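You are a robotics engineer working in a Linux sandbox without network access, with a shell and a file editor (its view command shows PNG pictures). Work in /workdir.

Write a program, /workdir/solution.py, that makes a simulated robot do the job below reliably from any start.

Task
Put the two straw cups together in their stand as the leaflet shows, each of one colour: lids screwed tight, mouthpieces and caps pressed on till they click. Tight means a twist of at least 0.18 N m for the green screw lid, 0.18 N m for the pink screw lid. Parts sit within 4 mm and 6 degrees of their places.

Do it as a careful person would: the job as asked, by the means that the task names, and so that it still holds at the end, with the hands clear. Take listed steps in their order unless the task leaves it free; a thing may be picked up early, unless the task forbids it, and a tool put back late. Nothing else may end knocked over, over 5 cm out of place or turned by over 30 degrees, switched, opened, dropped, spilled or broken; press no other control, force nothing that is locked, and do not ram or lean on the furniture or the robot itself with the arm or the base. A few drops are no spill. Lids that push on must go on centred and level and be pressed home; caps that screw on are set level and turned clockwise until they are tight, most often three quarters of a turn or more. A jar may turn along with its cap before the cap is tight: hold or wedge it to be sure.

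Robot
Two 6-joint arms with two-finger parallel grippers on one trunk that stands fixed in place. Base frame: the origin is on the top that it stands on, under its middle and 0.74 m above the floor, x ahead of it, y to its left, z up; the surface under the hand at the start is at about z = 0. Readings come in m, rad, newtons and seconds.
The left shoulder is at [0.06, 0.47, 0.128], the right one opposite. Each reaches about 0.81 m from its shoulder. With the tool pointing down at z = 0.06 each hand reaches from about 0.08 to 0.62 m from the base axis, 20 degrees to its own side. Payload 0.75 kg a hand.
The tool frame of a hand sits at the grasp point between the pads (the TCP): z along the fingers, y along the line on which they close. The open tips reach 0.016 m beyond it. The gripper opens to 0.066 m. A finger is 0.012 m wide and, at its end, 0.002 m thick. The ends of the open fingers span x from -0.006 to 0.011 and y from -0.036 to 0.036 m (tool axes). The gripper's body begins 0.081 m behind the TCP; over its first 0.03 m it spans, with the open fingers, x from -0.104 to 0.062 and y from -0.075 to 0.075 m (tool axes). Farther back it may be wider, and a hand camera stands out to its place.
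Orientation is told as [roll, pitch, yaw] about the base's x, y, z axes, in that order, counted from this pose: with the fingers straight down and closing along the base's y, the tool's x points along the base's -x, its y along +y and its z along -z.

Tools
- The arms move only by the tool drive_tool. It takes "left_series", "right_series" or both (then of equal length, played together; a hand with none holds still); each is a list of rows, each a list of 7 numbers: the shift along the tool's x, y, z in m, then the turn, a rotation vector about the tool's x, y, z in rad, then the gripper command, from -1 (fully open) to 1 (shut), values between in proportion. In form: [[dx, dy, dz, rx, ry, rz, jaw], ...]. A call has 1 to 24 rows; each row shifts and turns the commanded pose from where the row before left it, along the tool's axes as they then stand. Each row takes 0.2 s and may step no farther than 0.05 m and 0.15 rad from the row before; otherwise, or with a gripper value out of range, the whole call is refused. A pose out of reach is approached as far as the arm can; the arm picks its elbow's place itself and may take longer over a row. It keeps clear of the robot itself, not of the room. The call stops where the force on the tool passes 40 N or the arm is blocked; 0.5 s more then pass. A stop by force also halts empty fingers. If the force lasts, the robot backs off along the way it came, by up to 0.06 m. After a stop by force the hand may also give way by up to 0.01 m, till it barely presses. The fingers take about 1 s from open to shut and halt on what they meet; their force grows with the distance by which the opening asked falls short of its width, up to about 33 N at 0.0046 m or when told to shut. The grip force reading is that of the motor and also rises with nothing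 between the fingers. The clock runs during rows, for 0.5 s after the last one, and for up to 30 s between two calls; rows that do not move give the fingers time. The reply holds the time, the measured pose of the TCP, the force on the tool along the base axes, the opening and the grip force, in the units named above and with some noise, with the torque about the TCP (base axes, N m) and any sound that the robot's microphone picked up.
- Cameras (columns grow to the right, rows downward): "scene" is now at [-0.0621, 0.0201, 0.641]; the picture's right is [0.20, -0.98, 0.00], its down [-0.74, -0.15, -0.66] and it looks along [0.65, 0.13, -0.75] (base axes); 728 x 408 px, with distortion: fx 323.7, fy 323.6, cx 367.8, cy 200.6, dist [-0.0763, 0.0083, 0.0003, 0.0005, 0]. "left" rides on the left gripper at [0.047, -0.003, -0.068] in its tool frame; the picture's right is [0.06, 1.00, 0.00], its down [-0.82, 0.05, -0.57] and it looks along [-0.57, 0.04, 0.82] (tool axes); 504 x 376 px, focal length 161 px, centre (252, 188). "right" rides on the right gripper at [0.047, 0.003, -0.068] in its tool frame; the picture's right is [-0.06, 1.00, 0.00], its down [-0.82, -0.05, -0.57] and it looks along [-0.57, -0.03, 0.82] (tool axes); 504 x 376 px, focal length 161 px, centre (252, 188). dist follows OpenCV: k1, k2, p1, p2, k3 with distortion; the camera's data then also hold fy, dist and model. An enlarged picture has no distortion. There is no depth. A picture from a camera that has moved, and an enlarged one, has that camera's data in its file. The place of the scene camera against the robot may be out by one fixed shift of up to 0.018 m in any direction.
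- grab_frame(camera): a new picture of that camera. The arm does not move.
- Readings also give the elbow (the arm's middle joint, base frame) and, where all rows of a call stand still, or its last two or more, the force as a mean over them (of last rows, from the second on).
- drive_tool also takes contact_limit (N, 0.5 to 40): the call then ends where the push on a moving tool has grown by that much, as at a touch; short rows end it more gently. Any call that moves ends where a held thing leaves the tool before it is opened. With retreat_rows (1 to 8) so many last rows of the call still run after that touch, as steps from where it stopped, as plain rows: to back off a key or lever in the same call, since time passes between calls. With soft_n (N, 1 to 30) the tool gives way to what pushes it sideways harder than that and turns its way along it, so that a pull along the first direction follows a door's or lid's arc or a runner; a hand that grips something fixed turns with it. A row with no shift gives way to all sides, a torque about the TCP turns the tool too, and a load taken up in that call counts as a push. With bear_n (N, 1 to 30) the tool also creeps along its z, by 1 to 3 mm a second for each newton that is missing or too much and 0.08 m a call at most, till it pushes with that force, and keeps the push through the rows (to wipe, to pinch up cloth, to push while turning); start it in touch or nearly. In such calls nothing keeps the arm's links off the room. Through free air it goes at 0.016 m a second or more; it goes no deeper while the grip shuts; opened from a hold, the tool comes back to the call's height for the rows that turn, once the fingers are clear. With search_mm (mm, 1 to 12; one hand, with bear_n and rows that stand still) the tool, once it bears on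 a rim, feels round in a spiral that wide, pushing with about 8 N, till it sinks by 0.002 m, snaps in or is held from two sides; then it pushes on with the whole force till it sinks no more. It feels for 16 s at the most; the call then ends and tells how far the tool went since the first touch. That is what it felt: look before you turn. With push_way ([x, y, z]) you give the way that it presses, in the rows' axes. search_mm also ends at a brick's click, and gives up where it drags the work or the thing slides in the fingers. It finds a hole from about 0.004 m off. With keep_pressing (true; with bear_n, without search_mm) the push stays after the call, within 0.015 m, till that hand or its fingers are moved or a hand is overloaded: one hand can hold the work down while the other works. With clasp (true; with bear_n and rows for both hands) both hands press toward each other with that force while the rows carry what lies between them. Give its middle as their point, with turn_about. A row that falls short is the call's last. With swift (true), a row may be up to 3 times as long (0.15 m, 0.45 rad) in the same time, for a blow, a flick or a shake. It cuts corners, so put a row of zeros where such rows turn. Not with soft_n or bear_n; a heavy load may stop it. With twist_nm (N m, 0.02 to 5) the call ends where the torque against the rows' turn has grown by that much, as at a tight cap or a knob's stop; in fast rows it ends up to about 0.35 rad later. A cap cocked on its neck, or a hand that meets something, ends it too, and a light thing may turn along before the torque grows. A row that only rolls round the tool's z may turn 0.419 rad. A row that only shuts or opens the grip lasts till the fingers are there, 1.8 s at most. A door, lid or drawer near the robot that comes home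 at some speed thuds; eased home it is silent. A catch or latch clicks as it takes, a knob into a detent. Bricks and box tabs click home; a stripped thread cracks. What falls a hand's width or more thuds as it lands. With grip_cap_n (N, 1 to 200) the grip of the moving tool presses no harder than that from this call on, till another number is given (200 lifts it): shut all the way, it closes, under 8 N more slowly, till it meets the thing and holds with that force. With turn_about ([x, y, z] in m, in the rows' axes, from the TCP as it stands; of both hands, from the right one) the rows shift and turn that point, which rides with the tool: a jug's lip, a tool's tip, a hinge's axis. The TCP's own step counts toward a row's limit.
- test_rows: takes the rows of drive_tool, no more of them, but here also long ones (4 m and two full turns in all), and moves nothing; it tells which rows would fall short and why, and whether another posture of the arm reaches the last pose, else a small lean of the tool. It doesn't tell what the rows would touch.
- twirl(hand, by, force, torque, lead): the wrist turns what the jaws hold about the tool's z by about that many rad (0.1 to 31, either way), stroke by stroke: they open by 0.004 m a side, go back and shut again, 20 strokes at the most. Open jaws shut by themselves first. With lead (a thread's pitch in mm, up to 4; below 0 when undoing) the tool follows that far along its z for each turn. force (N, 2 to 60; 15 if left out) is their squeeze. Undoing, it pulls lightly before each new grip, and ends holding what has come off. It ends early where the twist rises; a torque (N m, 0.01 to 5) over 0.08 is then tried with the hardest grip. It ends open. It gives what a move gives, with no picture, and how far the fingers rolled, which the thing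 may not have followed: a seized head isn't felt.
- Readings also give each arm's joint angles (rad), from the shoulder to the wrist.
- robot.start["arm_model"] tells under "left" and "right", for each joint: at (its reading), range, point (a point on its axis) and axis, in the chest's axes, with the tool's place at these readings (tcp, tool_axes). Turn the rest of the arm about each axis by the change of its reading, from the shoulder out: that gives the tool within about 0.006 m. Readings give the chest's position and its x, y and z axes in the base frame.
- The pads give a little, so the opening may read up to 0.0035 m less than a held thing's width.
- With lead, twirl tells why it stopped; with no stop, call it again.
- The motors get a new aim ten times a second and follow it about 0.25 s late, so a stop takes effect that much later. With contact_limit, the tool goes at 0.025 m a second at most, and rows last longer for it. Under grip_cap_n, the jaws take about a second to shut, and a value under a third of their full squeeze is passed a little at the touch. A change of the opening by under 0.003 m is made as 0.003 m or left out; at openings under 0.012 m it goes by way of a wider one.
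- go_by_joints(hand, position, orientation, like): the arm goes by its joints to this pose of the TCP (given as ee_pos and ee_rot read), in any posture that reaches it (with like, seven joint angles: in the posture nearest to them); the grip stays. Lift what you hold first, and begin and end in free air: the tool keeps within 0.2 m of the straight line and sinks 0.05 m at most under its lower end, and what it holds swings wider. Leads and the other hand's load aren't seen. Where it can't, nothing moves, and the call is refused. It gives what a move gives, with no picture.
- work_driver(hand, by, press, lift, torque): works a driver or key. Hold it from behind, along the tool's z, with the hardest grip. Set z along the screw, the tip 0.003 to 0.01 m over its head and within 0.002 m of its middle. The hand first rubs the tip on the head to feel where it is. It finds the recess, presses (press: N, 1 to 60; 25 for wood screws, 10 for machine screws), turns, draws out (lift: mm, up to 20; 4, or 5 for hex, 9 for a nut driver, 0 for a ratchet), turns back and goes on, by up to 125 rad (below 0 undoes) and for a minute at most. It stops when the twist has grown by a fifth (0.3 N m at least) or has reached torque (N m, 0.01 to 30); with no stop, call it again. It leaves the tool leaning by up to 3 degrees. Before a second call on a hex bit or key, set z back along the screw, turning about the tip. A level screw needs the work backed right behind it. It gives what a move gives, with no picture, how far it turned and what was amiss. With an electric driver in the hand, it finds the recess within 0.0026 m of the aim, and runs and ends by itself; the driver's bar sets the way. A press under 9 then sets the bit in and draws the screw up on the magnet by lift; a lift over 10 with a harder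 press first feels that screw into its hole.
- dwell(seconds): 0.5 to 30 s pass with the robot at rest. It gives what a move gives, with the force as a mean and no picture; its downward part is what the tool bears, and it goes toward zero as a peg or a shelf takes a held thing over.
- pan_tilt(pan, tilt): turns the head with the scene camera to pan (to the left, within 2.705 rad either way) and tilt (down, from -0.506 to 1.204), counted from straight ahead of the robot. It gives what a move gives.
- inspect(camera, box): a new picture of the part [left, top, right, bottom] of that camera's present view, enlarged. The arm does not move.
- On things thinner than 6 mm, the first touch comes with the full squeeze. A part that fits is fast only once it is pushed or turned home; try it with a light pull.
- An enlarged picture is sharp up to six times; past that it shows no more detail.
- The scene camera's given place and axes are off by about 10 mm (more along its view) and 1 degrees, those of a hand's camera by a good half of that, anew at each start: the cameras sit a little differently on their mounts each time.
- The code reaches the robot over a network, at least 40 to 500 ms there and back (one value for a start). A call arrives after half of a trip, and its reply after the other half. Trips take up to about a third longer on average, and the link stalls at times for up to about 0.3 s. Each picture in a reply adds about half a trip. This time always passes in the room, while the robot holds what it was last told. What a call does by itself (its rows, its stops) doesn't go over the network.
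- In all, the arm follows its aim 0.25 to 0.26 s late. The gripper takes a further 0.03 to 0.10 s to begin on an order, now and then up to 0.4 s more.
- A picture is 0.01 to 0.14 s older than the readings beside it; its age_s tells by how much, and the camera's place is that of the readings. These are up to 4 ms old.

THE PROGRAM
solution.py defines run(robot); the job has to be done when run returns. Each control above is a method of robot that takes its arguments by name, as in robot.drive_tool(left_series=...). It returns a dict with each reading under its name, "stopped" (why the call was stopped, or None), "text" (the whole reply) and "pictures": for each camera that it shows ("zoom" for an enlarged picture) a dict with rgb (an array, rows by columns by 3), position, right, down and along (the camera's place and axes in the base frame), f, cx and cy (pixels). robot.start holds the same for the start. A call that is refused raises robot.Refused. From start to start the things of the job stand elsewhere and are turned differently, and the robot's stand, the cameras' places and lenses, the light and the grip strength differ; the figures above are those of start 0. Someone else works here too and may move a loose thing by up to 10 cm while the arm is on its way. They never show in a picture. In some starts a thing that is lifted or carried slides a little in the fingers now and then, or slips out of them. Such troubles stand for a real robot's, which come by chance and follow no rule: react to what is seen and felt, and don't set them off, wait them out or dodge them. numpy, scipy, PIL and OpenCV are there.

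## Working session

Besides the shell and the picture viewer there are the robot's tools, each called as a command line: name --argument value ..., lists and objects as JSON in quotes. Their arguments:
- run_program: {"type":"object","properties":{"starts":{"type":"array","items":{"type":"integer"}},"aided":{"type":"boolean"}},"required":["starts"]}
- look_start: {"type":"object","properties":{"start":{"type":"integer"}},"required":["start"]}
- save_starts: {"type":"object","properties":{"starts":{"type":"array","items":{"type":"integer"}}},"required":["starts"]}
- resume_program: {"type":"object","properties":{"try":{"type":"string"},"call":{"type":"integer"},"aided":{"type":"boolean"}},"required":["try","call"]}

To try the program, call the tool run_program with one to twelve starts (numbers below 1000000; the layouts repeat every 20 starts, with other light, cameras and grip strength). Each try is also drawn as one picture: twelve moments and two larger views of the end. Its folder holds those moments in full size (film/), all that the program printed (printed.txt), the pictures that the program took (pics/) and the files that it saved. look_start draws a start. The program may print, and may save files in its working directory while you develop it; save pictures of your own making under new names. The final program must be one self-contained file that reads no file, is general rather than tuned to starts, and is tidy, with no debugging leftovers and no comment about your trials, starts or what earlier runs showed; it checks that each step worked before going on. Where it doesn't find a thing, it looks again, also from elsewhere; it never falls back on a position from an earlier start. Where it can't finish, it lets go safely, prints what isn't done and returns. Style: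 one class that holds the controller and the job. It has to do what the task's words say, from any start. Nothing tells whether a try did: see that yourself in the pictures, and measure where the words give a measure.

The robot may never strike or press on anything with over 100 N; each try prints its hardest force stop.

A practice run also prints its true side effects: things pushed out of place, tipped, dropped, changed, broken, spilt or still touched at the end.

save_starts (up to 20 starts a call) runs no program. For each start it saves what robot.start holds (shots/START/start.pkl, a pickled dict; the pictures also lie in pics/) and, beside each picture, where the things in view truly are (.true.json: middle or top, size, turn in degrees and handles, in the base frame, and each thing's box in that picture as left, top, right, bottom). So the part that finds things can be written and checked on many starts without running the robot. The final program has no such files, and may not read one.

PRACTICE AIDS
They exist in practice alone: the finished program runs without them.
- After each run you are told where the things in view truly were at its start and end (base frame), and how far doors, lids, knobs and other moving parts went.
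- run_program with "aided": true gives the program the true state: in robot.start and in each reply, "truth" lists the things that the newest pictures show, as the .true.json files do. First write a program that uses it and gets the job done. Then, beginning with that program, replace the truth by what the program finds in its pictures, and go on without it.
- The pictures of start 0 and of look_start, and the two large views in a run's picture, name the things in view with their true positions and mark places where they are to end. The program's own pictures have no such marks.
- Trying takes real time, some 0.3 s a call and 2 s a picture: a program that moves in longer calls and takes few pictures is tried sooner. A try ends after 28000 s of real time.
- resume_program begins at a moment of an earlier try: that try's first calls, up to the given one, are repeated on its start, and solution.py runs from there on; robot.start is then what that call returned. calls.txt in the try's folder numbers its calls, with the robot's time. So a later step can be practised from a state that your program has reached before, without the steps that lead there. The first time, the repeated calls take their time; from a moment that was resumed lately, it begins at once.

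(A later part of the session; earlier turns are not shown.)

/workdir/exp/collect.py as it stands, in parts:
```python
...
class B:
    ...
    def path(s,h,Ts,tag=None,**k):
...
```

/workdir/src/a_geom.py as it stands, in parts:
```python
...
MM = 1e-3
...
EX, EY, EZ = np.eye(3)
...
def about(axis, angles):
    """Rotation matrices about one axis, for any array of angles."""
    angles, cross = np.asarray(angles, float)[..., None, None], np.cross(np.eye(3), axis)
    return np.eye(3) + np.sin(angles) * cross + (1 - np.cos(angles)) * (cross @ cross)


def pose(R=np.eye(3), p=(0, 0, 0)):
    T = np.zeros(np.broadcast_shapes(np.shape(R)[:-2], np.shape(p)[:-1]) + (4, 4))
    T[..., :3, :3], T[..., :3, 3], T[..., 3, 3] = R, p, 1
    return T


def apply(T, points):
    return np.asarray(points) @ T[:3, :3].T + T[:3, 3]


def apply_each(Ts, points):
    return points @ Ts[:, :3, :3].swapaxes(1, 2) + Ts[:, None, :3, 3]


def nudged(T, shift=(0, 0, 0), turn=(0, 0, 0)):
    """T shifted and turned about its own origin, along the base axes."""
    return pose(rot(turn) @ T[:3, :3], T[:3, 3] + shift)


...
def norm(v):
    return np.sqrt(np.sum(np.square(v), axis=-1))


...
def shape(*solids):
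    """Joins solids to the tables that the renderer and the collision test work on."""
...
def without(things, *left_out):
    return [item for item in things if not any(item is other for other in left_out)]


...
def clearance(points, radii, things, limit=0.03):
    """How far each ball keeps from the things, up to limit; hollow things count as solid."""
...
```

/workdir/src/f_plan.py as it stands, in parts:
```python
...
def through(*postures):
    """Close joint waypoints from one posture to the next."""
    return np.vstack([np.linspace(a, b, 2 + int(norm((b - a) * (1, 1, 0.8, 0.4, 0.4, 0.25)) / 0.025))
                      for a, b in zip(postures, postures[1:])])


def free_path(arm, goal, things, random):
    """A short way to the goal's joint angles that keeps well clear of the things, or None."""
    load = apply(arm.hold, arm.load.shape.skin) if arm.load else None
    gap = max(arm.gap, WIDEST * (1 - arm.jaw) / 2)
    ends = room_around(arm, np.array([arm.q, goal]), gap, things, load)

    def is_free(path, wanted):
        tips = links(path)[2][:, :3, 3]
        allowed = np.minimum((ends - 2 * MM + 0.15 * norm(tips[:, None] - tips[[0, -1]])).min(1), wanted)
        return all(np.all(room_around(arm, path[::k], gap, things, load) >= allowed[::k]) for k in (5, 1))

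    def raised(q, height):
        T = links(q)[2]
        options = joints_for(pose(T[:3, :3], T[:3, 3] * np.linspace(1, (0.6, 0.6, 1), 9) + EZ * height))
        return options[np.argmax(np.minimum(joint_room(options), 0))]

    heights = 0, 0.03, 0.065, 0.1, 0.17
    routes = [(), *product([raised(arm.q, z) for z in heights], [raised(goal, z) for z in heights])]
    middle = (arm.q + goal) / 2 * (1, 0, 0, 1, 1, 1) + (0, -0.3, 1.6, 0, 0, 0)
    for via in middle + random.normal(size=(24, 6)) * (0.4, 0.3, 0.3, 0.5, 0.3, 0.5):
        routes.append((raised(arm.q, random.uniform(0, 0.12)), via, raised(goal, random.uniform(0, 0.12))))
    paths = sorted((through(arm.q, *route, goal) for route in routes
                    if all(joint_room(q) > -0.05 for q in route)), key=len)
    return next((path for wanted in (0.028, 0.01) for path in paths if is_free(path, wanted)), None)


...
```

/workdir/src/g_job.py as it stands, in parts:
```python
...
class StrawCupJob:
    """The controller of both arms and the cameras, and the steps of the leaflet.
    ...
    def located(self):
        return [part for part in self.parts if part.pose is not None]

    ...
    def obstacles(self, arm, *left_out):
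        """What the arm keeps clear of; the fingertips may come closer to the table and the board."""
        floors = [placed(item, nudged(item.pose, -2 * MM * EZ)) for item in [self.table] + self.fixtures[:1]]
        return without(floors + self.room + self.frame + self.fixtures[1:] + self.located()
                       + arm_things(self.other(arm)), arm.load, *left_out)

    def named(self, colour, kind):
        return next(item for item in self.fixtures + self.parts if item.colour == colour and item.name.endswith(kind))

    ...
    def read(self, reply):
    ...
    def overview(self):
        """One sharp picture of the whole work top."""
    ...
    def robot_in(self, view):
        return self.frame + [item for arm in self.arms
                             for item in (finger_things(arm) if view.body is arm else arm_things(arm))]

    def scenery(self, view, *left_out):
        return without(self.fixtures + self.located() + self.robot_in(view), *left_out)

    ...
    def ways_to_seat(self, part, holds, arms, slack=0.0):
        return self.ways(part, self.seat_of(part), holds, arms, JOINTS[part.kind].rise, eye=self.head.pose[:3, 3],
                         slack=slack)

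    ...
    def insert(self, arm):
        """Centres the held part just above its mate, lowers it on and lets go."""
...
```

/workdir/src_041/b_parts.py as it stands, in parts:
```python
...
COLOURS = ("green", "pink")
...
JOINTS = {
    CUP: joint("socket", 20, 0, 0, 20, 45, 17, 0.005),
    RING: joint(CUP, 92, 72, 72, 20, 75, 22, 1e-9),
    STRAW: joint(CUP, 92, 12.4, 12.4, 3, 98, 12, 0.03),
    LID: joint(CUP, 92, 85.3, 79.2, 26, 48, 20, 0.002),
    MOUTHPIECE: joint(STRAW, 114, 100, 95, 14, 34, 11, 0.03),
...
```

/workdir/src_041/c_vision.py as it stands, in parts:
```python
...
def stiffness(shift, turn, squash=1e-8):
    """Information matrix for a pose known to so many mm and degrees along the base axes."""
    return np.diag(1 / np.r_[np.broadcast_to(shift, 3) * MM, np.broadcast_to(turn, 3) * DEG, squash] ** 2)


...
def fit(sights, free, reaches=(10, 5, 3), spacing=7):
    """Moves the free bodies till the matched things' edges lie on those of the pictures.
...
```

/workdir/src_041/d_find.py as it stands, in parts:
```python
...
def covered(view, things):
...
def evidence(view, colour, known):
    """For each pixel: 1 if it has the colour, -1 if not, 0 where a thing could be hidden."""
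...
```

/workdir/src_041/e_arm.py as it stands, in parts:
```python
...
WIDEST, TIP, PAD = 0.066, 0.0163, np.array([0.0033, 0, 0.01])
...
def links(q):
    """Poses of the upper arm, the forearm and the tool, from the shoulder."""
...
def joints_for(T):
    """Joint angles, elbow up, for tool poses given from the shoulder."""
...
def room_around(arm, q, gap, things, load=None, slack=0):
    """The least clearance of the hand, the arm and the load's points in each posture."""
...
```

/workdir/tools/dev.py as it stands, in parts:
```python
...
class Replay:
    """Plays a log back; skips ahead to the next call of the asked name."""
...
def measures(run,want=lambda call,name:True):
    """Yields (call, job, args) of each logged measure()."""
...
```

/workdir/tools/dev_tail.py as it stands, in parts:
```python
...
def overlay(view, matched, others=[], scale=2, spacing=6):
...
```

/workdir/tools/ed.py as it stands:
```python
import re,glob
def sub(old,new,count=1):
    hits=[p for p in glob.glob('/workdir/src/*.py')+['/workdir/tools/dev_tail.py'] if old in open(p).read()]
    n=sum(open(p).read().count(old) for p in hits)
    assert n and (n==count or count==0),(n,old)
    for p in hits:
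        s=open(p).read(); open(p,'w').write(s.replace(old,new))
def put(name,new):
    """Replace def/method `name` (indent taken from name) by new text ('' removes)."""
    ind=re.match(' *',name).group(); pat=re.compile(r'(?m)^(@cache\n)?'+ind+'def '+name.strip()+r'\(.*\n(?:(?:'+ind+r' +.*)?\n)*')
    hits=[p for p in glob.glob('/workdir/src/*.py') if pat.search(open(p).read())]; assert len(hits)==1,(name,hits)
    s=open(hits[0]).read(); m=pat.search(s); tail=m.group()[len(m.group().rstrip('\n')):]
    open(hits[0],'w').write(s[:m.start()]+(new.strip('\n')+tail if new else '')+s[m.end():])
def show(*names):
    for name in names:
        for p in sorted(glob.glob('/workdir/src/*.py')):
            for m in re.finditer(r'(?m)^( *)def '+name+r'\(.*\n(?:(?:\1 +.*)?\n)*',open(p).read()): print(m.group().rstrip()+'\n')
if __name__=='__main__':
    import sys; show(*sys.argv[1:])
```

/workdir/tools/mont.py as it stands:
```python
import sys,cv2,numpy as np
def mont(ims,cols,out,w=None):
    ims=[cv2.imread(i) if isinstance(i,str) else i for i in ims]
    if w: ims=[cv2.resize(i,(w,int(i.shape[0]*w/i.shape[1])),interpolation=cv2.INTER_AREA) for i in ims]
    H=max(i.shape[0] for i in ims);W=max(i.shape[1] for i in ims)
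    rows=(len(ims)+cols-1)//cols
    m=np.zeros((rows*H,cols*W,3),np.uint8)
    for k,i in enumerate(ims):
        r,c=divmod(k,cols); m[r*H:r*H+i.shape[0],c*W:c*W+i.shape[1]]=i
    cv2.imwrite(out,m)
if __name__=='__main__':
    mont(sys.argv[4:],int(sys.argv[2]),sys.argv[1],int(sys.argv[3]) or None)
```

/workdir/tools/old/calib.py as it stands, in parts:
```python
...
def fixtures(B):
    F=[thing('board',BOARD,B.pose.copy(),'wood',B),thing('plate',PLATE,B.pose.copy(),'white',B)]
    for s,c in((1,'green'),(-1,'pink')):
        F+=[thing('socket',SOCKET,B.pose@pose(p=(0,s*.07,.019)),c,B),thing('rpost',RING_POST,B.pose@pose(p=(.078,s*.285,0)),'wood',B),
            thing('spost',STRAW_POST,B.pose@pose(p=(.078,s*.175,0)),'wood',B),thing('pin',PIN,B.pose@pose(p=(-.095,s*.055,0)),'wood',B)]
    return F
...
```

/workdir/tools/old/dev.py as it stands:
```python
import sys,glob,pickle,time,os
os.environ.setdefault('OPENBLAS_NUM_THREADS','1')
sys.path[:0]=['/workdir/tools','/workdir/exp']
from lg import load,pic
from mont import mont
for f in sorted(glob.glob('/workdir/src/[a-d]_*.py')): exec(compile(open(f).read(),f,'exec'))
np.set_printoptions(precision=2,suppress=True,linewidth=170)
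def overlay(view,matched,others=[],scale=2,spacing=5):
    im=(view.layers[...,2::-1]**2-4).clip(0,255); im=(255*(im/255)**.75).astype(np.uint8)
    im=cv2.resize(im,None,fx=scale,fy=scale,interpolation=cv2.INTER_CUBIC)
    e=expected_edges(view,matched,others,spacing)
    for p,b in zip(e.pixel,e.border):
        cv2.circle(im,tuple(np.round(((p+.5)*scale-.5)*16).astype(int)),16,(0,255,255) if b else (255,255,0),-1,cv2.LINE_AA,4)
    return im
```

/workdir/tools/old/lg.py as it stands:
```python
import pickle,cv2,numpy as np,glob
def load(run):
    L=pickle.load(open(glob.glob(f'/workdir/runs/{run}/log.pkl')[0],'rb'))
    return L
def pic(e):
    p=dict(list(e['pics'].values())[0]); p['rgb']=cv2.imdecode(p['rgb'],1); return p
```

```bash
cd /workdir/tools; cat > /tmp/e.py <<'E'
from ed import *
sub('''def free_path(arm, goal, things, random):
    """A short way to the goal's joint angles that keeps well clear of the things, or None."""
    load = apply(arm.hold, arm.load.shape.skin) if arm.load else None
    gap = max(arm.gap, WIDEST * (1 - arm.jaw) / 2)
    ends = room_around(arm, np.array([arm.q, goal]), gap, things, load)

    def is_free(path, wanted):
        tips = links(path)[2][:, :3, 3]
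        allowed = np.minimum((ends - 2 * MM + 0.15 * norm(tips[:, None] - tips[[0, -1]])).min(1), wanted)
        return all(np.all(room_around(arm, path[::k], gap, things, load) >= allowed[::k]) for k in (5, 1))
''','''def swing_of_load(arm, postures):
    """The points that the held part would sweep if it swung down between the pads in these postures."""
    points, middle = (apply(arm.hold, p) - PAD for p in (arm.load.shape.skin[::3], arm.load.shape.centre))
    downs = -links(postures)[2][:, 2, :3]
    angles = np.r_[0, np.arctan2(np.cross(middle, downs)[:, 1], downs[:, ::2] @ middle[::2])]
    return np.vstack(apply_each(pose(about(EY, np.linspace(angles.min(), angles.max(), 7)), PAD), points))


def free_path(arm, goal, things, random):
    """A short way to the goal's joint angles that keeps well clear of the things, or None."""
    gap, ends = max(arm.gap, WIDEST * (1 - arm.jaw) / 2), np.array([arm.q, goal])

    def keeping(wanted, slope, load):
        """A test whether a path has the wanted room, which it may gain at this slope from either end."""
        def test(path):
            tips = links(path)[2][:, :3, 3]
            allowed = np.minimum((at_ends - 2 * MM + slope * norm(tips[:, None] - tips[[0, -1]])).min(1), wanted)
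            return all(np.all(room_around(arm, path[::k], gap, things, load) >= allowed[::k]) for k in (5, 1))

        at_ends = room_around(arm, ends, gap, things, load)
        return test
''')
sub('''    return next((path for wanted in (0.028, 0.01) for path in paths if is_free(path, wanted)), None)
''','''    held = apply(arm.hold, arm.load.shape.skin) if arm.load else None
    demands = [[keeping(0.028, 0.15, held)], [keeping(0.01, 0.15, held)]]
    if arm.load:
        demands.insert(0, demands[0] + [keeping(0.015, 0.6, swing_of_load(arm, ends))])
    return next((path for tests in demands for path in paths if all(test(path) for test in tests)), None)
''')
E
PYTHONPATH=. python3 /tmp/e.py
cat > t30.py <<'E'
from dev import *
import dev,copy
old={}; exec(open('/workdir/src_041/f_plan.py').read().split('def viewing_postures')[0],dict(vars(dev)),old)
g=dict(vars(dev)); exec(open('/workdir/src_041/f_plan.py').read().split('def viewing_postures')[0],g)
dev.note=lambda *a:None
for run in sys.argv[1:]:
    calls={int(l.split()[0][1:]) for l in open(f'/workdir/runs/{run}/notes.txt') if 'in hand' in l}
    for call,j,args in measures(run,lambda c,n:c in calls):
        arm=args[0]; part=arm.load
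        if part is None: continue
        holds=[Record(tool=inverse(arm.hold),gap=arm.errand.grip.held.gap,skew=0)]
        cost,tools=j.ways_to_seat(part,holds,[arm])
        if not np.isfinite(cost[0,0]): continue
        goal=joints_for(inverse(arm.stand)@nudged(tools[0,0],EZ*JOINTS[part.kind].rise)); arm.base=arm.stand
        fan=swing_of_load(arm,np.array([arm.q,goal])); out=[]
        for fp in (g['free_path'],free_path):
            t=time.time(); p=fp(arm,goal,j.obstacles(arm),np.random.default_rng(0)); t=time.time()-t
            T=arm.base@links(p)[2]
            out.append('n %3d z %3d fan %3d %.1fs'%(len(p),T[:,2,3].max()/MM,clearance(apply_each(T,fan),0,without(j.located()+j.fixtures[2:],part)).min()/MM,t))
        print(run[-3:],call,part.name.ljust(18),out[0],'|',out[1] if out[0][:20]!=out[1][:20] else out[1][20:])
E
python3 t30.py 043_start307 039_start210 039_start211 039_start219
```

```text
Traceback (most recent call last):
  File "/workdir/tools/t30.py", line 18, in <module>
    T=arm.base@links(p)[2]
               ~~~~~^^^
  File "/workdir/src/e_arm.py", line 29, in links
    waist = about(EZ, q[..., 0])
                      ~^^^^^^^^
TypeError: 'NoneType' object is not subscriptable
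```

```bash
cd /workdir/tools; sed -i 's/^            T=arm.base@links(p)\[2\]/            if p is None: out.append("NONE"); continue\n&/' t30.py; python3 t30.py 043_start307 039_start210 039_start211 039_start219
```

```text
307 67 green cup          NONE | 
307 121 pink cup           n  34 z 167 fan  24 0.0s | 0.0s
307 176 green handle ring  n  51 z 204 fan -25 0.0s | n  78 z 374 fan -25 0.2s
307 225 pink handle ring   n  36 z 204 fan -26 0.0s | 0.4s
307 279 green valve straw  n  27 z 268 fan  18 0.0s | 0.0s
307 319 pink valve straw   n  51 z 337 fan -18 0.1s | n 101 z 394 fan  18 0.2s
307 371 green screw lid    n  35 z 220 fan  23 0.1s | 0.1s
307 499 pink screw lid     n  56 z 219 fan  25 0.0s | 0.1s
307 620 green mouthpiece   n  49 z 246 fan   4 0.1s | n  50 z 281 fan   4 0.1s
307 700 pink mouthpiece    n  65 z 205 fan   5 0.1s | n  67 z 275 fan   5 0.1s
307 783 green dust cap     n  59 z 253 fan   9 0.1s | n  61 z 242 fan   9 0.1s
307 864 pink dust cap      n  69 z 310 fan   8 0.1s | n  73 z 380 fan   9 0.1s
210 61 green cup          n  21 z 174 fan  24 0.0s | 0.0s
210 115 pink cup           n  36 z 166 fan  24 0.0s | 0.0s
210 165 green handle ring  n  41 z 203 fan -26 0.0s | n  71 z 384 fan -26 0.2s
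210 213 pink handle ring   n  44 z 203 fan -27 0.0s | 0.4s
210 264 green valve straw  n  37 z 267 fan  -2 0.1s | 0.4s
210 311 pink valve straw   n  33 z 271 fan  18 0.0s | 0.0s
210 353 green screw lid    n  63 z 218 fan  24 0.1s | 0.1s
210 473 pink screw lid     n  61 z 219 fan  25 0.1s | 0.1s
210 595 green mouthpiece   n  50 z 244 fan   7 0.1s | 0.1s
210 675 pink mouthpiece    n  65 z 214 fan   5 0.0s | 0.0s
210 756 green dust cap     n  53 z 318 fan  13 0.1s | 0.1s
210 839 pink dust cap      n  46 z 311 fan   9 0.1s | 0.1s
211 70 green cup          n  32 z 178 fan  24 0.0s | 0.0s
211 121 pink cup           n  49 z 328 fan  24 0.1s | 0.1s
211 175 green handle ring  n  35 z 204 fan -26 0.0s | n  78 z 382 fan -26 0.2s
211 225 pink handle ring   n  36 z 204 fan -26 0.0s | 0.4s
211 278 green valve straw  n  29 z 262 fan  18 0.0s | 0.1s
211 323 pink valve straw   n  60 z 262 fan   3 0.0s | n  66 z 332 fan  18 0.1s
211 368 green screw lid    n  59 z 253 fan  16 0.1s | 0.1s
211 503 pink screw lid     n  63 z 219 fan  23 0.0s | 0.1s
211 633 green mouthpiece   n  49 z 216 fan   6 0.0s | 0.0s
211 705 pink mouthpiece    n  70 z 355 fan   6 0.1s | 0.1s
211 793 green dust cap     n  89 z 366 fan   0 0.2s | 0.4s
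211 866 pink dust cap      n  43 z 283 fan  12 0.0s | 0.1s
219 63 green cup          n  81 z 258 fan  21 0.1s | n  81 z 223 fan  21 0.1s
219 128 pink cup           n  39 z 179 fan  24 0.0s | 0.0s
219 179 green handle ring  n  42 z 203 fan -27 0.0s | 0.4s
219 233 pink handle ring   n  39 z 204 fan -26 0.0s | 0.4s
219 288 green valve straw  n  47 z 264 fan -12 0.0s | n  53 z 258 fan  18 0.1s
219 331 pink valve straw   n  29 z 267 fan  18 0.0s | 0.0s
219 371 green screw lid    n  43 z 219 fan  25 0.1s | 0.1s
219 484 pink screw lid     n  64 z 253 fan  24 0.0s | 0.1s
219 600 green mouthpiece   n  50 z 207 fan   6 0.0s | 0.0s
219 675 pink mouthpiece    n  71 z 240 fan   5 0.1s | 0.1s
219 749 green dust cap     n  57 z 282 fan   9 0.1s | 0.1s
219 819 pink dust cap      n  48 z 278 fan   8 0.1s | 0.1s
```

```bash
cd /workdir/tools; cat > /tmp/e.py <<'E'
from ed import *
sub('''    angles = np.r_[0, np.arctan2(np.cross(middle, downs)[:, 1], downs[:, ::2] @ middle[::2])]
''','''    angles = np.r_[0, np.arctan2(np.cross(middle, downs)[:, 1], downs[:, ::2] @ middle[::2])].clip(-0.9, 0.9)
''')
sub('keeping(0.015, 0.6,','keeping(0.005, 0.4,')
sub('angles.max(), 7)','angles.max(), 5)')
E
PYTHONPATH=. python3 /tmp/e.py; python3 t30.py 043_start307 039_start210 039_start211 039_start219 039_start215 039_start216 039_start217 039_start218| grep -E "fan +-|\| n|NONE"; sed -n 1,40p ../runs/043_start307/notes.txt | cut -c1-160 | tail -22
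```

```text
307 67 green cup          NONE | 
307 176 green handle ring  n  51 z 204 fan -28 0.0s | 0.0s
307 225 pink handle ring   n  36 z 204 fan -27 0.0s | n  40 z 204 fan -27 0.1s
307 319 pink valve straw   n  51 z 337 fan -14 0.1s | n  89 z 311 fan   6 0.2s
210 165 green handle ring  n  41 z 203 fan -28 0.0s | n  47 z 218 fan -28 0.1s
210 213 pink handle ring   n  44 z 203 fan -27 0.0s | 0.6s
210 264 green valve straw  n  37 z 267 fan  -2 0.1s | 0.4s
211 175 green handle ring  n  35 z 204 fan -27 0.0s | n  44 z 239 fan -27 0.1s
211 225 pink handle ring   n  36 z 204 fan -27 0.0s | 0.5s
219 179 green handle ring  n  42 z 203 fan -27 0.0s | 0.5s
219 233 pink handle ring   n  39 z 204 fan -28 0.0s | n  42 z 204 fan -28 0.1s
219 288 green valve straw  n  47 z 264 fan  -2 0.0s | n  53 z 258 fan  18 0.1s
215 162 green handle ring  n  67 z 203 fan -27 0.1s | 0.1s
215 215 pink handle ring   n  39 z 204 fan -27 0.0s | 0.5s
216 173 green handle ring  n  61 z 203 fan -27 0.0s | n  62 z 204 fan -27 0.1s
216 222 pink handle ring   n  39 z 204 fan -28 0.0s | n  42 z 205 fan -28 0.1s
217 170 green handle ring  n  91 z 203 fan -27 0.0s | 0.6s
217 220 pink handle ring   n  39 z 204 fan -28 0.0s | 0.5s
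217 269 green valve straw  n  68 z 302 fan  -4 0.1s | n  70 z 337 fan  10 0.1s
218 178 green handle ring  n  40 z 203 fan -27 0.0s | n  47 z 215 fan -27 0.1s
218 230 pink handle ring   n  39 z 204 fan -28 0.0s | 0.5s
[59 o4]   rival [470.94 112.29  55.12] 0.29 72.20 67.10
[59 o4]   pick moved [ 0.59  0.24 -0.31  0.39  0.42 -0.02] 9.24 9.26
[60 o4]   slid [-1.   -0.71 -0.11  0.1  -0.22 -0.14]
[61 o4]   slid [-0.73 -0.41 -1.35  0.17 -0.16 -0.08]
[61 o4]   settle [ 0.07 -1.93 -5.04] 2.00
[62 o4]   settle [ 0.92  0.48 -0.91] 2.10
[63 o4]   settle [0.88 0.57 1.  ] 0.90
[64 o4]   settle [0.49 0.14 1.15] 1.30
[65 o4]   gripped 50.30 52.00 15.80
[66 o4]   slid [ 1.42 -0.09  9.28 -0.59 -0.66  0.22]
[67 o5]   measure [-0.64 -0.49  1.15  0.18 -0.08 -0.03] green cup 0.97 66 0.91 101 
[67 o5]   in hand [-0.22  0.05 -0.69  0.1  -0.02 -0.03] 0.00
[71 o7]   measure [-0.29 -0.23  0.39  0.11 -0.07 -0.04] green cup 0.82 154 1.00 172  
[71 o7]   off green cup [ 0.81 -0.99 54.74] 0.99 0.67 mate [ 0.66 67.93 19.  ] 0.00
[72 o7]   slid [ 0.13  1.15  2.12 -0.3   0.53 -0.03]
[74 o9]   measure [-0.28 -0.23  0.37  0.21 -0.15 -0.02] green cup 0.88 137 0.99 190  
[74 o9]   off green cup [ 0.37 -0.39 29.52] 0.71 0.63 mate [ 0.91 67.9  19.  ] 0.00
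[74 o9]   lower [-0.37  0.39 -6.52] 4.70 (-1.10 2.60 -0.40)
[75 o9]   lower [ 0.3  -1.02 -3.82] 3.80 (0.10 -2.10 1.90)
[76 o9]   lower [ 0.08 -0.77 -3.02] 4.80 (-1.30 1.60 0.90)
[77 o9]   lower [-0.45  0.01 -1.42] 5.00 (-1.30 1.00 0.50)
[78 o9]   lower [-0.78  0.58  0.79] 4.60 (0.90 -0.80 1.80)
```

```bash
cd /workdir/tools; cat > /tmp/e.py <<'E'
from ed import *
sub('keeping(0.005, 0.4,','keeping(0.01, 0.4,')
sub('.clip(-0.9, 0.9)','.clip(-1, 1)')
E
PYTHONPATH=. python3 /tmp/e.py
cat > t31.py <<'E'
from dev import *
import dev
dev.note=lambda *a:None
for call,j,args in measures('043_start307',lambda c,n:c==67):
    arm=args[0]; part=arm.load
    holds=[Record(tool=inverse(arm.hold),gap=arm.errand.grip.held.gap,skew=0)]
    cost,tools=j.ways_to_seat(part,holds,[arm])
    goal=joints_for(inverse(arm.stand)@nudged(tools[0,0],EZ*JOINTS[part.kind].rise)); arm.base=arm.stand
    print(arm.q,goal,cost)
    held=apply(arm.hold,part.shape.skin); p=through(arm.q,goal)
    print((arm.base@links(p)[2])[::4,:3,3]/MM)
    for t in j.obstacles(arm):
        r=room_around(arm,p,arm.gap,[t],held)
        if r.min()<.028: print(t.name,(r[::3]/MM).round())
E
python3 t31.py; grep -B6 -A8 "no free way" ../runs/036_start208/notes.txt | cut -c1-160
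```

```text
[-0.68  0.42  1.3  -0.15  1.12  0.47] [-1.04  0.61  0.94  0.    1.24  0.01] [[0.05]]
[[468.83 113.04 143.55]
 [455.42  81.88 146.68]
 [439.29  51.36 149.72]
 [420.48  21.74 152.65]
 [399.05  -6.74 155.49]
 [375.08 -33.82 158.25]]
socket [30. 30. 30. 30. 29. 21. 23. 25.]
ring post [ 8. 28. 30. 30. 30. 30. 30. 30.]
straw post [  5. -16.  -1. -15.  11.  30.  30.  30.]
[98 o15]   measure [ 0.66 -0.43  0.62 -0.01 -0.06  0.17] green cup 0.93 153 0.90 253  
[98 o15]   off green cup [ 0.34 -0.69  0.16] 0.59 0.00 mate [ 0.1  68.03 19.  ] 0.00
[98 o15] checkpoint 192.10
[98 o15] checkpoint 192.10
[103 o15]   stand [-0.28 -0.04 -0.   -0.   -0.    0.  ]
[103 o16] plan pink cup right 0.54 0.00 0.30 0.24 tilt 47.84 40.00  52.00 65.00 0
[103 o16] TROUBLE no free way for the right arm
[103 o16] checkpoint 197.50
[107 o16]   stand [-0.27 -0.03 -0.   -0.   -0.   -0.01]
[107 o17] plan pink cup right 0.54 0.00 0.30 0.24 tilt 47.86 40.00  52.00 65.00 0
[111 o19]   measure [-0.01 -0.35 -0.57 -0.15  0.11 -0.03] pink cup 0.99 156 0.82 102  
[111 o19]   pick moved [-0.07  0.02  0.22 -0.   -0.03  0.01] 10.28 10.45
[112 o19]   slid [-1.06 -1.28  0.33 -0.12  0.66 -0.12]
[113 o19]   slid [-0.83 -0.76  0.65 -0.19  0.58 -0.02]
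[113 o19]   settle [ 2.84 -0.84 -1.8 ] 0.90
```

```bash
cd /workdir/tools; cat > /tmp/e.py <<'E'
from ed import *
sub('''    demands = [[keeping(0.028, 0.15, held)], [keeping(0.01, 0.15, held)]]
''','''    demands = [[keeping(wanted, slope, held)] for wanted, slope in ((0.028, 0.15), (0.01, 0.15), (0.01, 0.05))]
''')
E
PYTHONPATH=. python3 /tmp/e.py; python3 t30.py 043_start307 | head -3
cat > t32.py <<'E'
"""match of the seated parts in every logged survey"""
from dev import *
import dev,re
dev.note=lambda *a:None
for d in sorted(sum((glob.glob('/workdir/runs/'+g) for g in sys.argv[1:]),[])):
    run=os.path.basename(d); lines=open(d+'/notes.txt').read().split('\n'); last=None; out=[]
    R=Replay(run)
    for l in lines:
        if 'checkpoint' in l: last=int(l.split()[0][1:])
        if '  stand ' in l:
            c=int(l.split()[0][1:]); R.i=c-4
            j=StrawCupJob(R); vars(j).update(pickle.load(open(f'{d}/state{last}.pkl','rb')))
            k=c
            while 'left_ee_pos' not in R.L[k][2]: k-=1
            for a in j.arms: a.base=a.stand
            j.read(R.L[k][2]); view=j.overview()
            stacked=[j.stand]+[j.named(x,'socket') for x in COLOURS]+[p for p in j.parts if p.seated]
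            body=Record(pose=j.stand.pose); copies=[Record(**{**vars(i),'carrier':body}) for i in stacked]
            fit([(view,copies,j.scenery(view,*stacked))],[(body,stiffness((5,5,1e-3),(1e-3,1e-3,2)))],(22,14,8,4,3))
            out+=[(c,x.name,x.match) for x in copies[3:]]
    s=''
    for kd in KINDS:
        o=[x for x in out if x[1].endswith(kd)]
        if o:
            c,n,m=min(o,key=lambda x:x[2].share+(x[2].outer+x[2].inner<12)); s+=f' {kd[-4:]}@{c} {m.share:.2f}/{m.outer+m.inner} o{m.outline:.2f}'
    print(run,s,flush=True)
E
python3 t32.py '036_*' '039_*' '031_start102' '043*'
```

```text
307 67 green cup          NONE | n  35 z 243 fan   2 0.6s
307 121 pink cup           n  34 z 167 fan  24 0.0s | 0.0s
307 176 green handle ring  n  51 z 204 fan -20 0.0s | n  78 z 374 fan -20 0.2s
031_start102  cup@407 0.55/20 o1.00 ring@971 0.03/70 o0.00 traw@585 0.94/32 o0.82  lid@838 0.29/55 o0.06 iece@971 0.74/23 o0.73  cap@1138 0.94/52 o1.00
036_start200  cup@347 0.58/12 o1.00 ring@776 0.69/78 o0.68 traw@304 0.91/32 o0.75  lid@776 0.90/62 o0.88 iece@776 0.23/22 o0.29  cap@842 0.94/52 o1.00
036_start201  cup@376 0.69/16 o1.00 ring@615 0.91/77 o0.97 traw@331 0.94/35 o0.85  lid@755 0.97/61 o1.00 iece@755 0.78/23 o0.82  cap@818 0.96/54 o0.96
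036_start202  cup@360 0.61/23 o1.00 ring@736 0.92/78 o0.97 traw@360 0.94/31 o0.82  lid@799 0.92/39 o1.00 iece@736 0.92/24 o0.91  cap@799 0.96/55 o0.96
036_start203  cup@359 0.69/13 o1.00 ring@651 0.91/65 o0.92 traw@359 0.97/31 o0.92  lid@863 0.79/24 o1.00 iece@798 0.84/19 o0.75  cap@863 0.96/47 o1.00
036_start204  cup@750 0.17/18 o0.17 ring@631 0.13/53 o0.04 traw@893 0.12/34 o0.00  lid@631 0.93/60 o1.00 iece@893 0.95/21 o1.00
036_start205  cup@303 0.76/17 o0.89 ring@572 0.90/71 o0.98 traw@303 0.84/32 o0.80  lid@795 0.88/26 o1.00 iece@729 0.80/20 o0.89  cap@795 0.93/46 o1.00
036_start206  cup@359 0.62/13 o1.00 ring@583 0.83/72 o0.93 traw@317 0.94/35 o0.86  lid@836 0.89/35 o1.00 iece@659 0.95/20 o1.00  cap@836 0.94/48 o1.00
036_start207  cup@107 0.87/85 o0.97 ring@641 0.82/78 o0.94 traw@297 0.89/27 o0.79  lid@793 0.79/38 o1.00 iece@641 0.85/20 o0.89  cap@793 0.98/51 o1.00
036_start208  cup@297 0.60/15 o1.00 ring@649 0.45/76 o0.45 traw@297 0.91/35 o0.70  lid@649 0.74/62 o0.60 iece@649 0.86/21 o0.89  cap@795 0.96/50 o1.00
036_start209  cup@306 0.75/12 o1.00 ring@573 0.70/77 o0.71 traw@306 0.91/33 o0.79  lid@781 0.79/39 o1.00 iece@641 0.91/22 o0.91  cap@781 0.98/51 o1.00
039_start210  cup@341 0.76/17 o1.00 ring@746 0.68/77 o0.68 traw@296 0.94/36 o0.86  lid@665 0.91/58 o1.00 iece@665 0.85/20 o0.88  cap@824 0.96/49 o1.00
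039_start211  cup@312 0.80/20 o1.00 ring@494 0.50/94 o0.47 traw@494 0.28/29 o0.29  lid@856 0.90/30 o0.90 iece@856 0.62/21 o0.60  cap@856 0.92/48 o0.86
039_start212  cup@349 0.80/15 o1.00 ring@607 0.87/79 o0.94 traw@349 0.94/32 o0.93  lid@836 0.89/35 o1.00 iece@768 0.79/19 o0.89  cap@836 0.98/48 o0.95
039_start213  cup@355 0.40/15 o0.80 ring@475 0.84/73 o0.86 traw@355 0.94/33 o0.80  lid@710 0.95/56 o1.00 iece@710 0.73/22 o0.67  cap@871 0.96/51 o1.00
039_start214  cup@330 0.81/16 o1.00 ring@445 0.93/75 o1.00 traw@330 0.97/32 o0.92  lid@445 1.00/55 o1.00 iece@525 0.90/21 o1.00
039_start215  cup@345 0.67/12 o1.00 ring@591 0.76/76 o0.83 traw@297 0.94/35 o0.82  lid@822 0.86/37 o1.00 iece@822 0.63/19 o0.57  cap@822 0.94/51 o1.00
039_start216  cup@344 0.81/16 o1.00 ring@723 0.87/77 o0.91 traw@305 0.93/27 o0.83  lid@789 0.84/31 o1.00 iece@644 0.87/23 o1.00  cap@789 0.98/54 o1.00
039_start217  cup@301 0.62/13 o1.00 ring@749 0.78/76 o0.83 traw@301 0.94/35 o0.82  lid@821 0.78/32 o1.00 iece@749 0.62/21 o0.67  cap@821 0.96/50 o1.00
039_start218  cup@276 0.77/47 o0.38 ring@639 0.78/79 o0.87 traw@403 0.93/27 o0.85  lid@860 0.88/32 o1.00 iece@791 0.86/21 o0.90  cap@860 1.00/48 o1.00
039_start219  cup@474 0.55/20 o1.00 ring@739 0.49/78 o0.45 traw@320 0.94/33 o0.83  lid@739 0.59/56 o0.38 iece@666 0.30/20 o0.38  cap@803 0.94/51 o1.00
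043_start307  cup@309 0.67/12 o1.00 ring@849 0.87/78 o0.96 traw@309 0.94/36 o0.87  lid@849 0.95/37 o1.00 iece@774 0.85/20 o0.89  cap@849 0.96/49 o1.00
043_start327  cup@468 0.55/20 o1.00 ring@745 0.87/76 o0.94 traw@311 0.94/32 o0.85  lid@675 0.94/50 o1.00 iece@675 0.84/19 o0.89  cap@822 0.98/48 o1.00
043_start347  cup@337 0.67/12 o1.00 ring@795 0.87/76 o0.85 traw@295 0.94/32 o0.85  lid@577 0.96/47 o1.00 iece@720 0.90/20 o0.89  cap@795 0.94/49 o1.00
```

```bash
cd /workdir/tools; python3 - <<'E'
s=open('t32.py').read()
s=s.replace("            out+=[(c,x.name,x.match) for x in copies[3:]]\n","""            for col in COLOURS:
                ms=[x.match for x in copies[3:] if x.colour==col]
                if ms:
                    sh=sum(m.count for m in ms)/max(sum(m.outer+m.inner for m in ms),1)
                    mask=covered(view,[x for x in copies[3:] if x.colour==col]); ev=evidence(view,col,j.robot_in(view))
                    out.append((round(sh,2),c,col,round(float(-(ev*mask).clip(None,0).sum()/mask.sum()),2)))
                    if sh<.56: cv2.imwrite(f'/tmp/sv_{run[-3:]}_{c}.jpg',overlay(view,copies,j.scenery(view,*stacked),1))
""")
s=s.split("    s=''")[0]+"    print(run,[(float(a),b,c[0],d) for a,b,c,d in sorted(out)[:3]],max(o[3] for o in out),flush=True)\n"
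open('t32.py','w').write(s)
E
python3 t32.py '036_*' '039_*' '031_start102' '043*'; ls /tmp/sv_*
```

```text
031_start102 [(0.22, 838, 'g', 0.23), (0.46, 971, 'g', 0.14), (0.46, 1064, 'g', 0.14)] 0.23
036_start200 [(0.72, 776, 'p', 0.02), (0.72, 842, 'p', 0.02), (0.88, 583, 'g', 0.04)] 0.04
036_start201 [(0.92, 755, 'p', 0.01), (0.92, 818, 'p', 0.01), (0.94, 615, 'p', 0.0)] 0.01
036_start202 [(0.92, 360, 'g', 0.02), (0.93, 117, 'g', 0.01), (0.93, 174, 'p', 0.0)] 0.02
036_start203 [(0.92, 106, 'g', 0.01), (0.92, 651, 'g', 0.03), (0.94, 863, 'g', 0.03)] 0.03
036_start204 [(0.17, 631, 'p', 0.59), (0.17, 639, 'p', 0.59), (0.17, 660, 'p', 0.59)] 0.6
036_start205 [(0.87, 572, 'g', 0.02), (0.91, 459, 'g', 0.02), (0.92, 165, 'g', 0.01)] 0.03
036_start206 [(0.81, 583, 'g', 0.03), (0.86, 468, 'g', 0.03), (0.89, 161, 'g', 0.01)] 0.03
036_start207 [(0.86, 567, 'g', 0.01), (0.87, 107, 'g', 0.0), (0.87, 156, 'g', 0.0)] 0.02
036_start208 [(0.57, 649, 'p', 0.02), (0.91, 795, 'p', 0.01), (0.93, 208, 'p', 0.0)] 0.04
036_start209 [(0.79, 573, 'g', 0.03), (0.86, 458, 'g', 0.03), (0.9, 781, 'g', 0.02)] 0.03
039_start210 [(0.81, 746, 'g', 0.03), (0.83, 665, 'g', 0.03), (0.85, 824, 'g', 0.02)] 0.03
039_start211 [(0.44, 494, 'p', 0.03), (0.83, 856, 'p', 0.01), (0.88, 111, 'g', 0.02)] 0.04
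039_start212 [(0.89, 679, 'g', 0.01), (0.89, 768, 'g', 0.01), (0.9, 836, 'g', 0.01)] 0.02
039_start213 [(0.88, 475, 'g', 0.02), (0.89, 710, 'g', 0.02), (0.89, 718, 'g', 0.02)] 0.03
039_start214 [(0.92, 230, 'p', 0.0), (0.95, 445, 'p', 0.01), (0.97, 281, 'p', 0.01)] 0.01
039_start215 [(0.8, 822, 'p', 0.01), (0.83, 591, 'g', 0.03), (0.84, 758, 'p', 0.01)] 0.03
039_start216 [(0.9, 723, 'p', 0.01), (0.9, 789, 'p', 0.01), (0.92, 723, 'g', 0.01)] 0.01
039_start217 [(0.81, 749, 'g', 0.02), (0.87, 666, 'g', 0.02), (0.9, 821, 'g', 0.02)] 0.02
039_start218 [(0.83, 639, 'g', 0.03), (0.85, 220, 'p', 0.01), (0.86, 165, 'p', 0.01)] 0.03
039_start219 [(0.5, 739, 'g', 0.04), (0.62, 666, 'g', 0.04), (0.88, 590, 'g', 0.03)] 0.04
043_start307 [(0.88, 166, 'g', 0.01), (0.9, 111, 'g', 0.01), (0.92, 849, 'g', 0.03)] 0.04
043_start327 [(0.9, 107, 'g', 0.0), (0.92, 159, 'g', 0.0), (0.92, 468, 'p', 0.01)] 0.01
043_start347 [(0.91, 109, 'g', 0.01), (0.92, 795, 'g', 0.02), (0.93, 162, 'g', 0.01)] 0.02
/tmp/sv_102_1064.jpg
/tmp/sv_102_779.jpg
/tmp/sv_102_838.jpg
/tmp/sv_102_971.jpg
/tmp/sv_102_994.jpg
/tmp/sv_204_631.jpg
/tmp/sv_204_639.jpg
/tmp/sv_204_647.jpg
/tmp/sv_204_660.jpg
/tmp/sv_204_675.jpg
/tmp/sv_204_690.jpg
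/tmp/sv_204_707.jpg
/tmp/sv_204_722.jpg
/tmp/sv_204_750.jpg
/tmp/sv_204_772.jpg
/tmp/sv_204_787.jpg
/tmp/sv_204_804.jpg
/tmp/sv_204_893.jpg
/tmp/sv_211_494.jpg
/tmp/sv_219_739.jpg
```

```bash
cd /workdir/tools; python3 - <<'E'
import cv2
from mont import mont
ims=[]
for f in ('211_494','219_739','102_838','204_631'):
    im=cv2.imread(f'/tmp/sv_{f}.jpg'); import numpy as np
    m=(im[...,0]<120)&(im[...,1]>220)&(im[...,2]>220); y,x=np.nonzero(m); cy,cx=int(np.median(y)),int(np.median(x))
    ims.append(cv2.resize(im[max(cy-110,0):cy+130,max(cx-180,0):cx+180],None,fx=2.4,fy=2.4,interpolation=cv2.INTER_CUBIC))
mont(ims,2,'/tmp/a.jpg')
E
```

```text
(no output)
```

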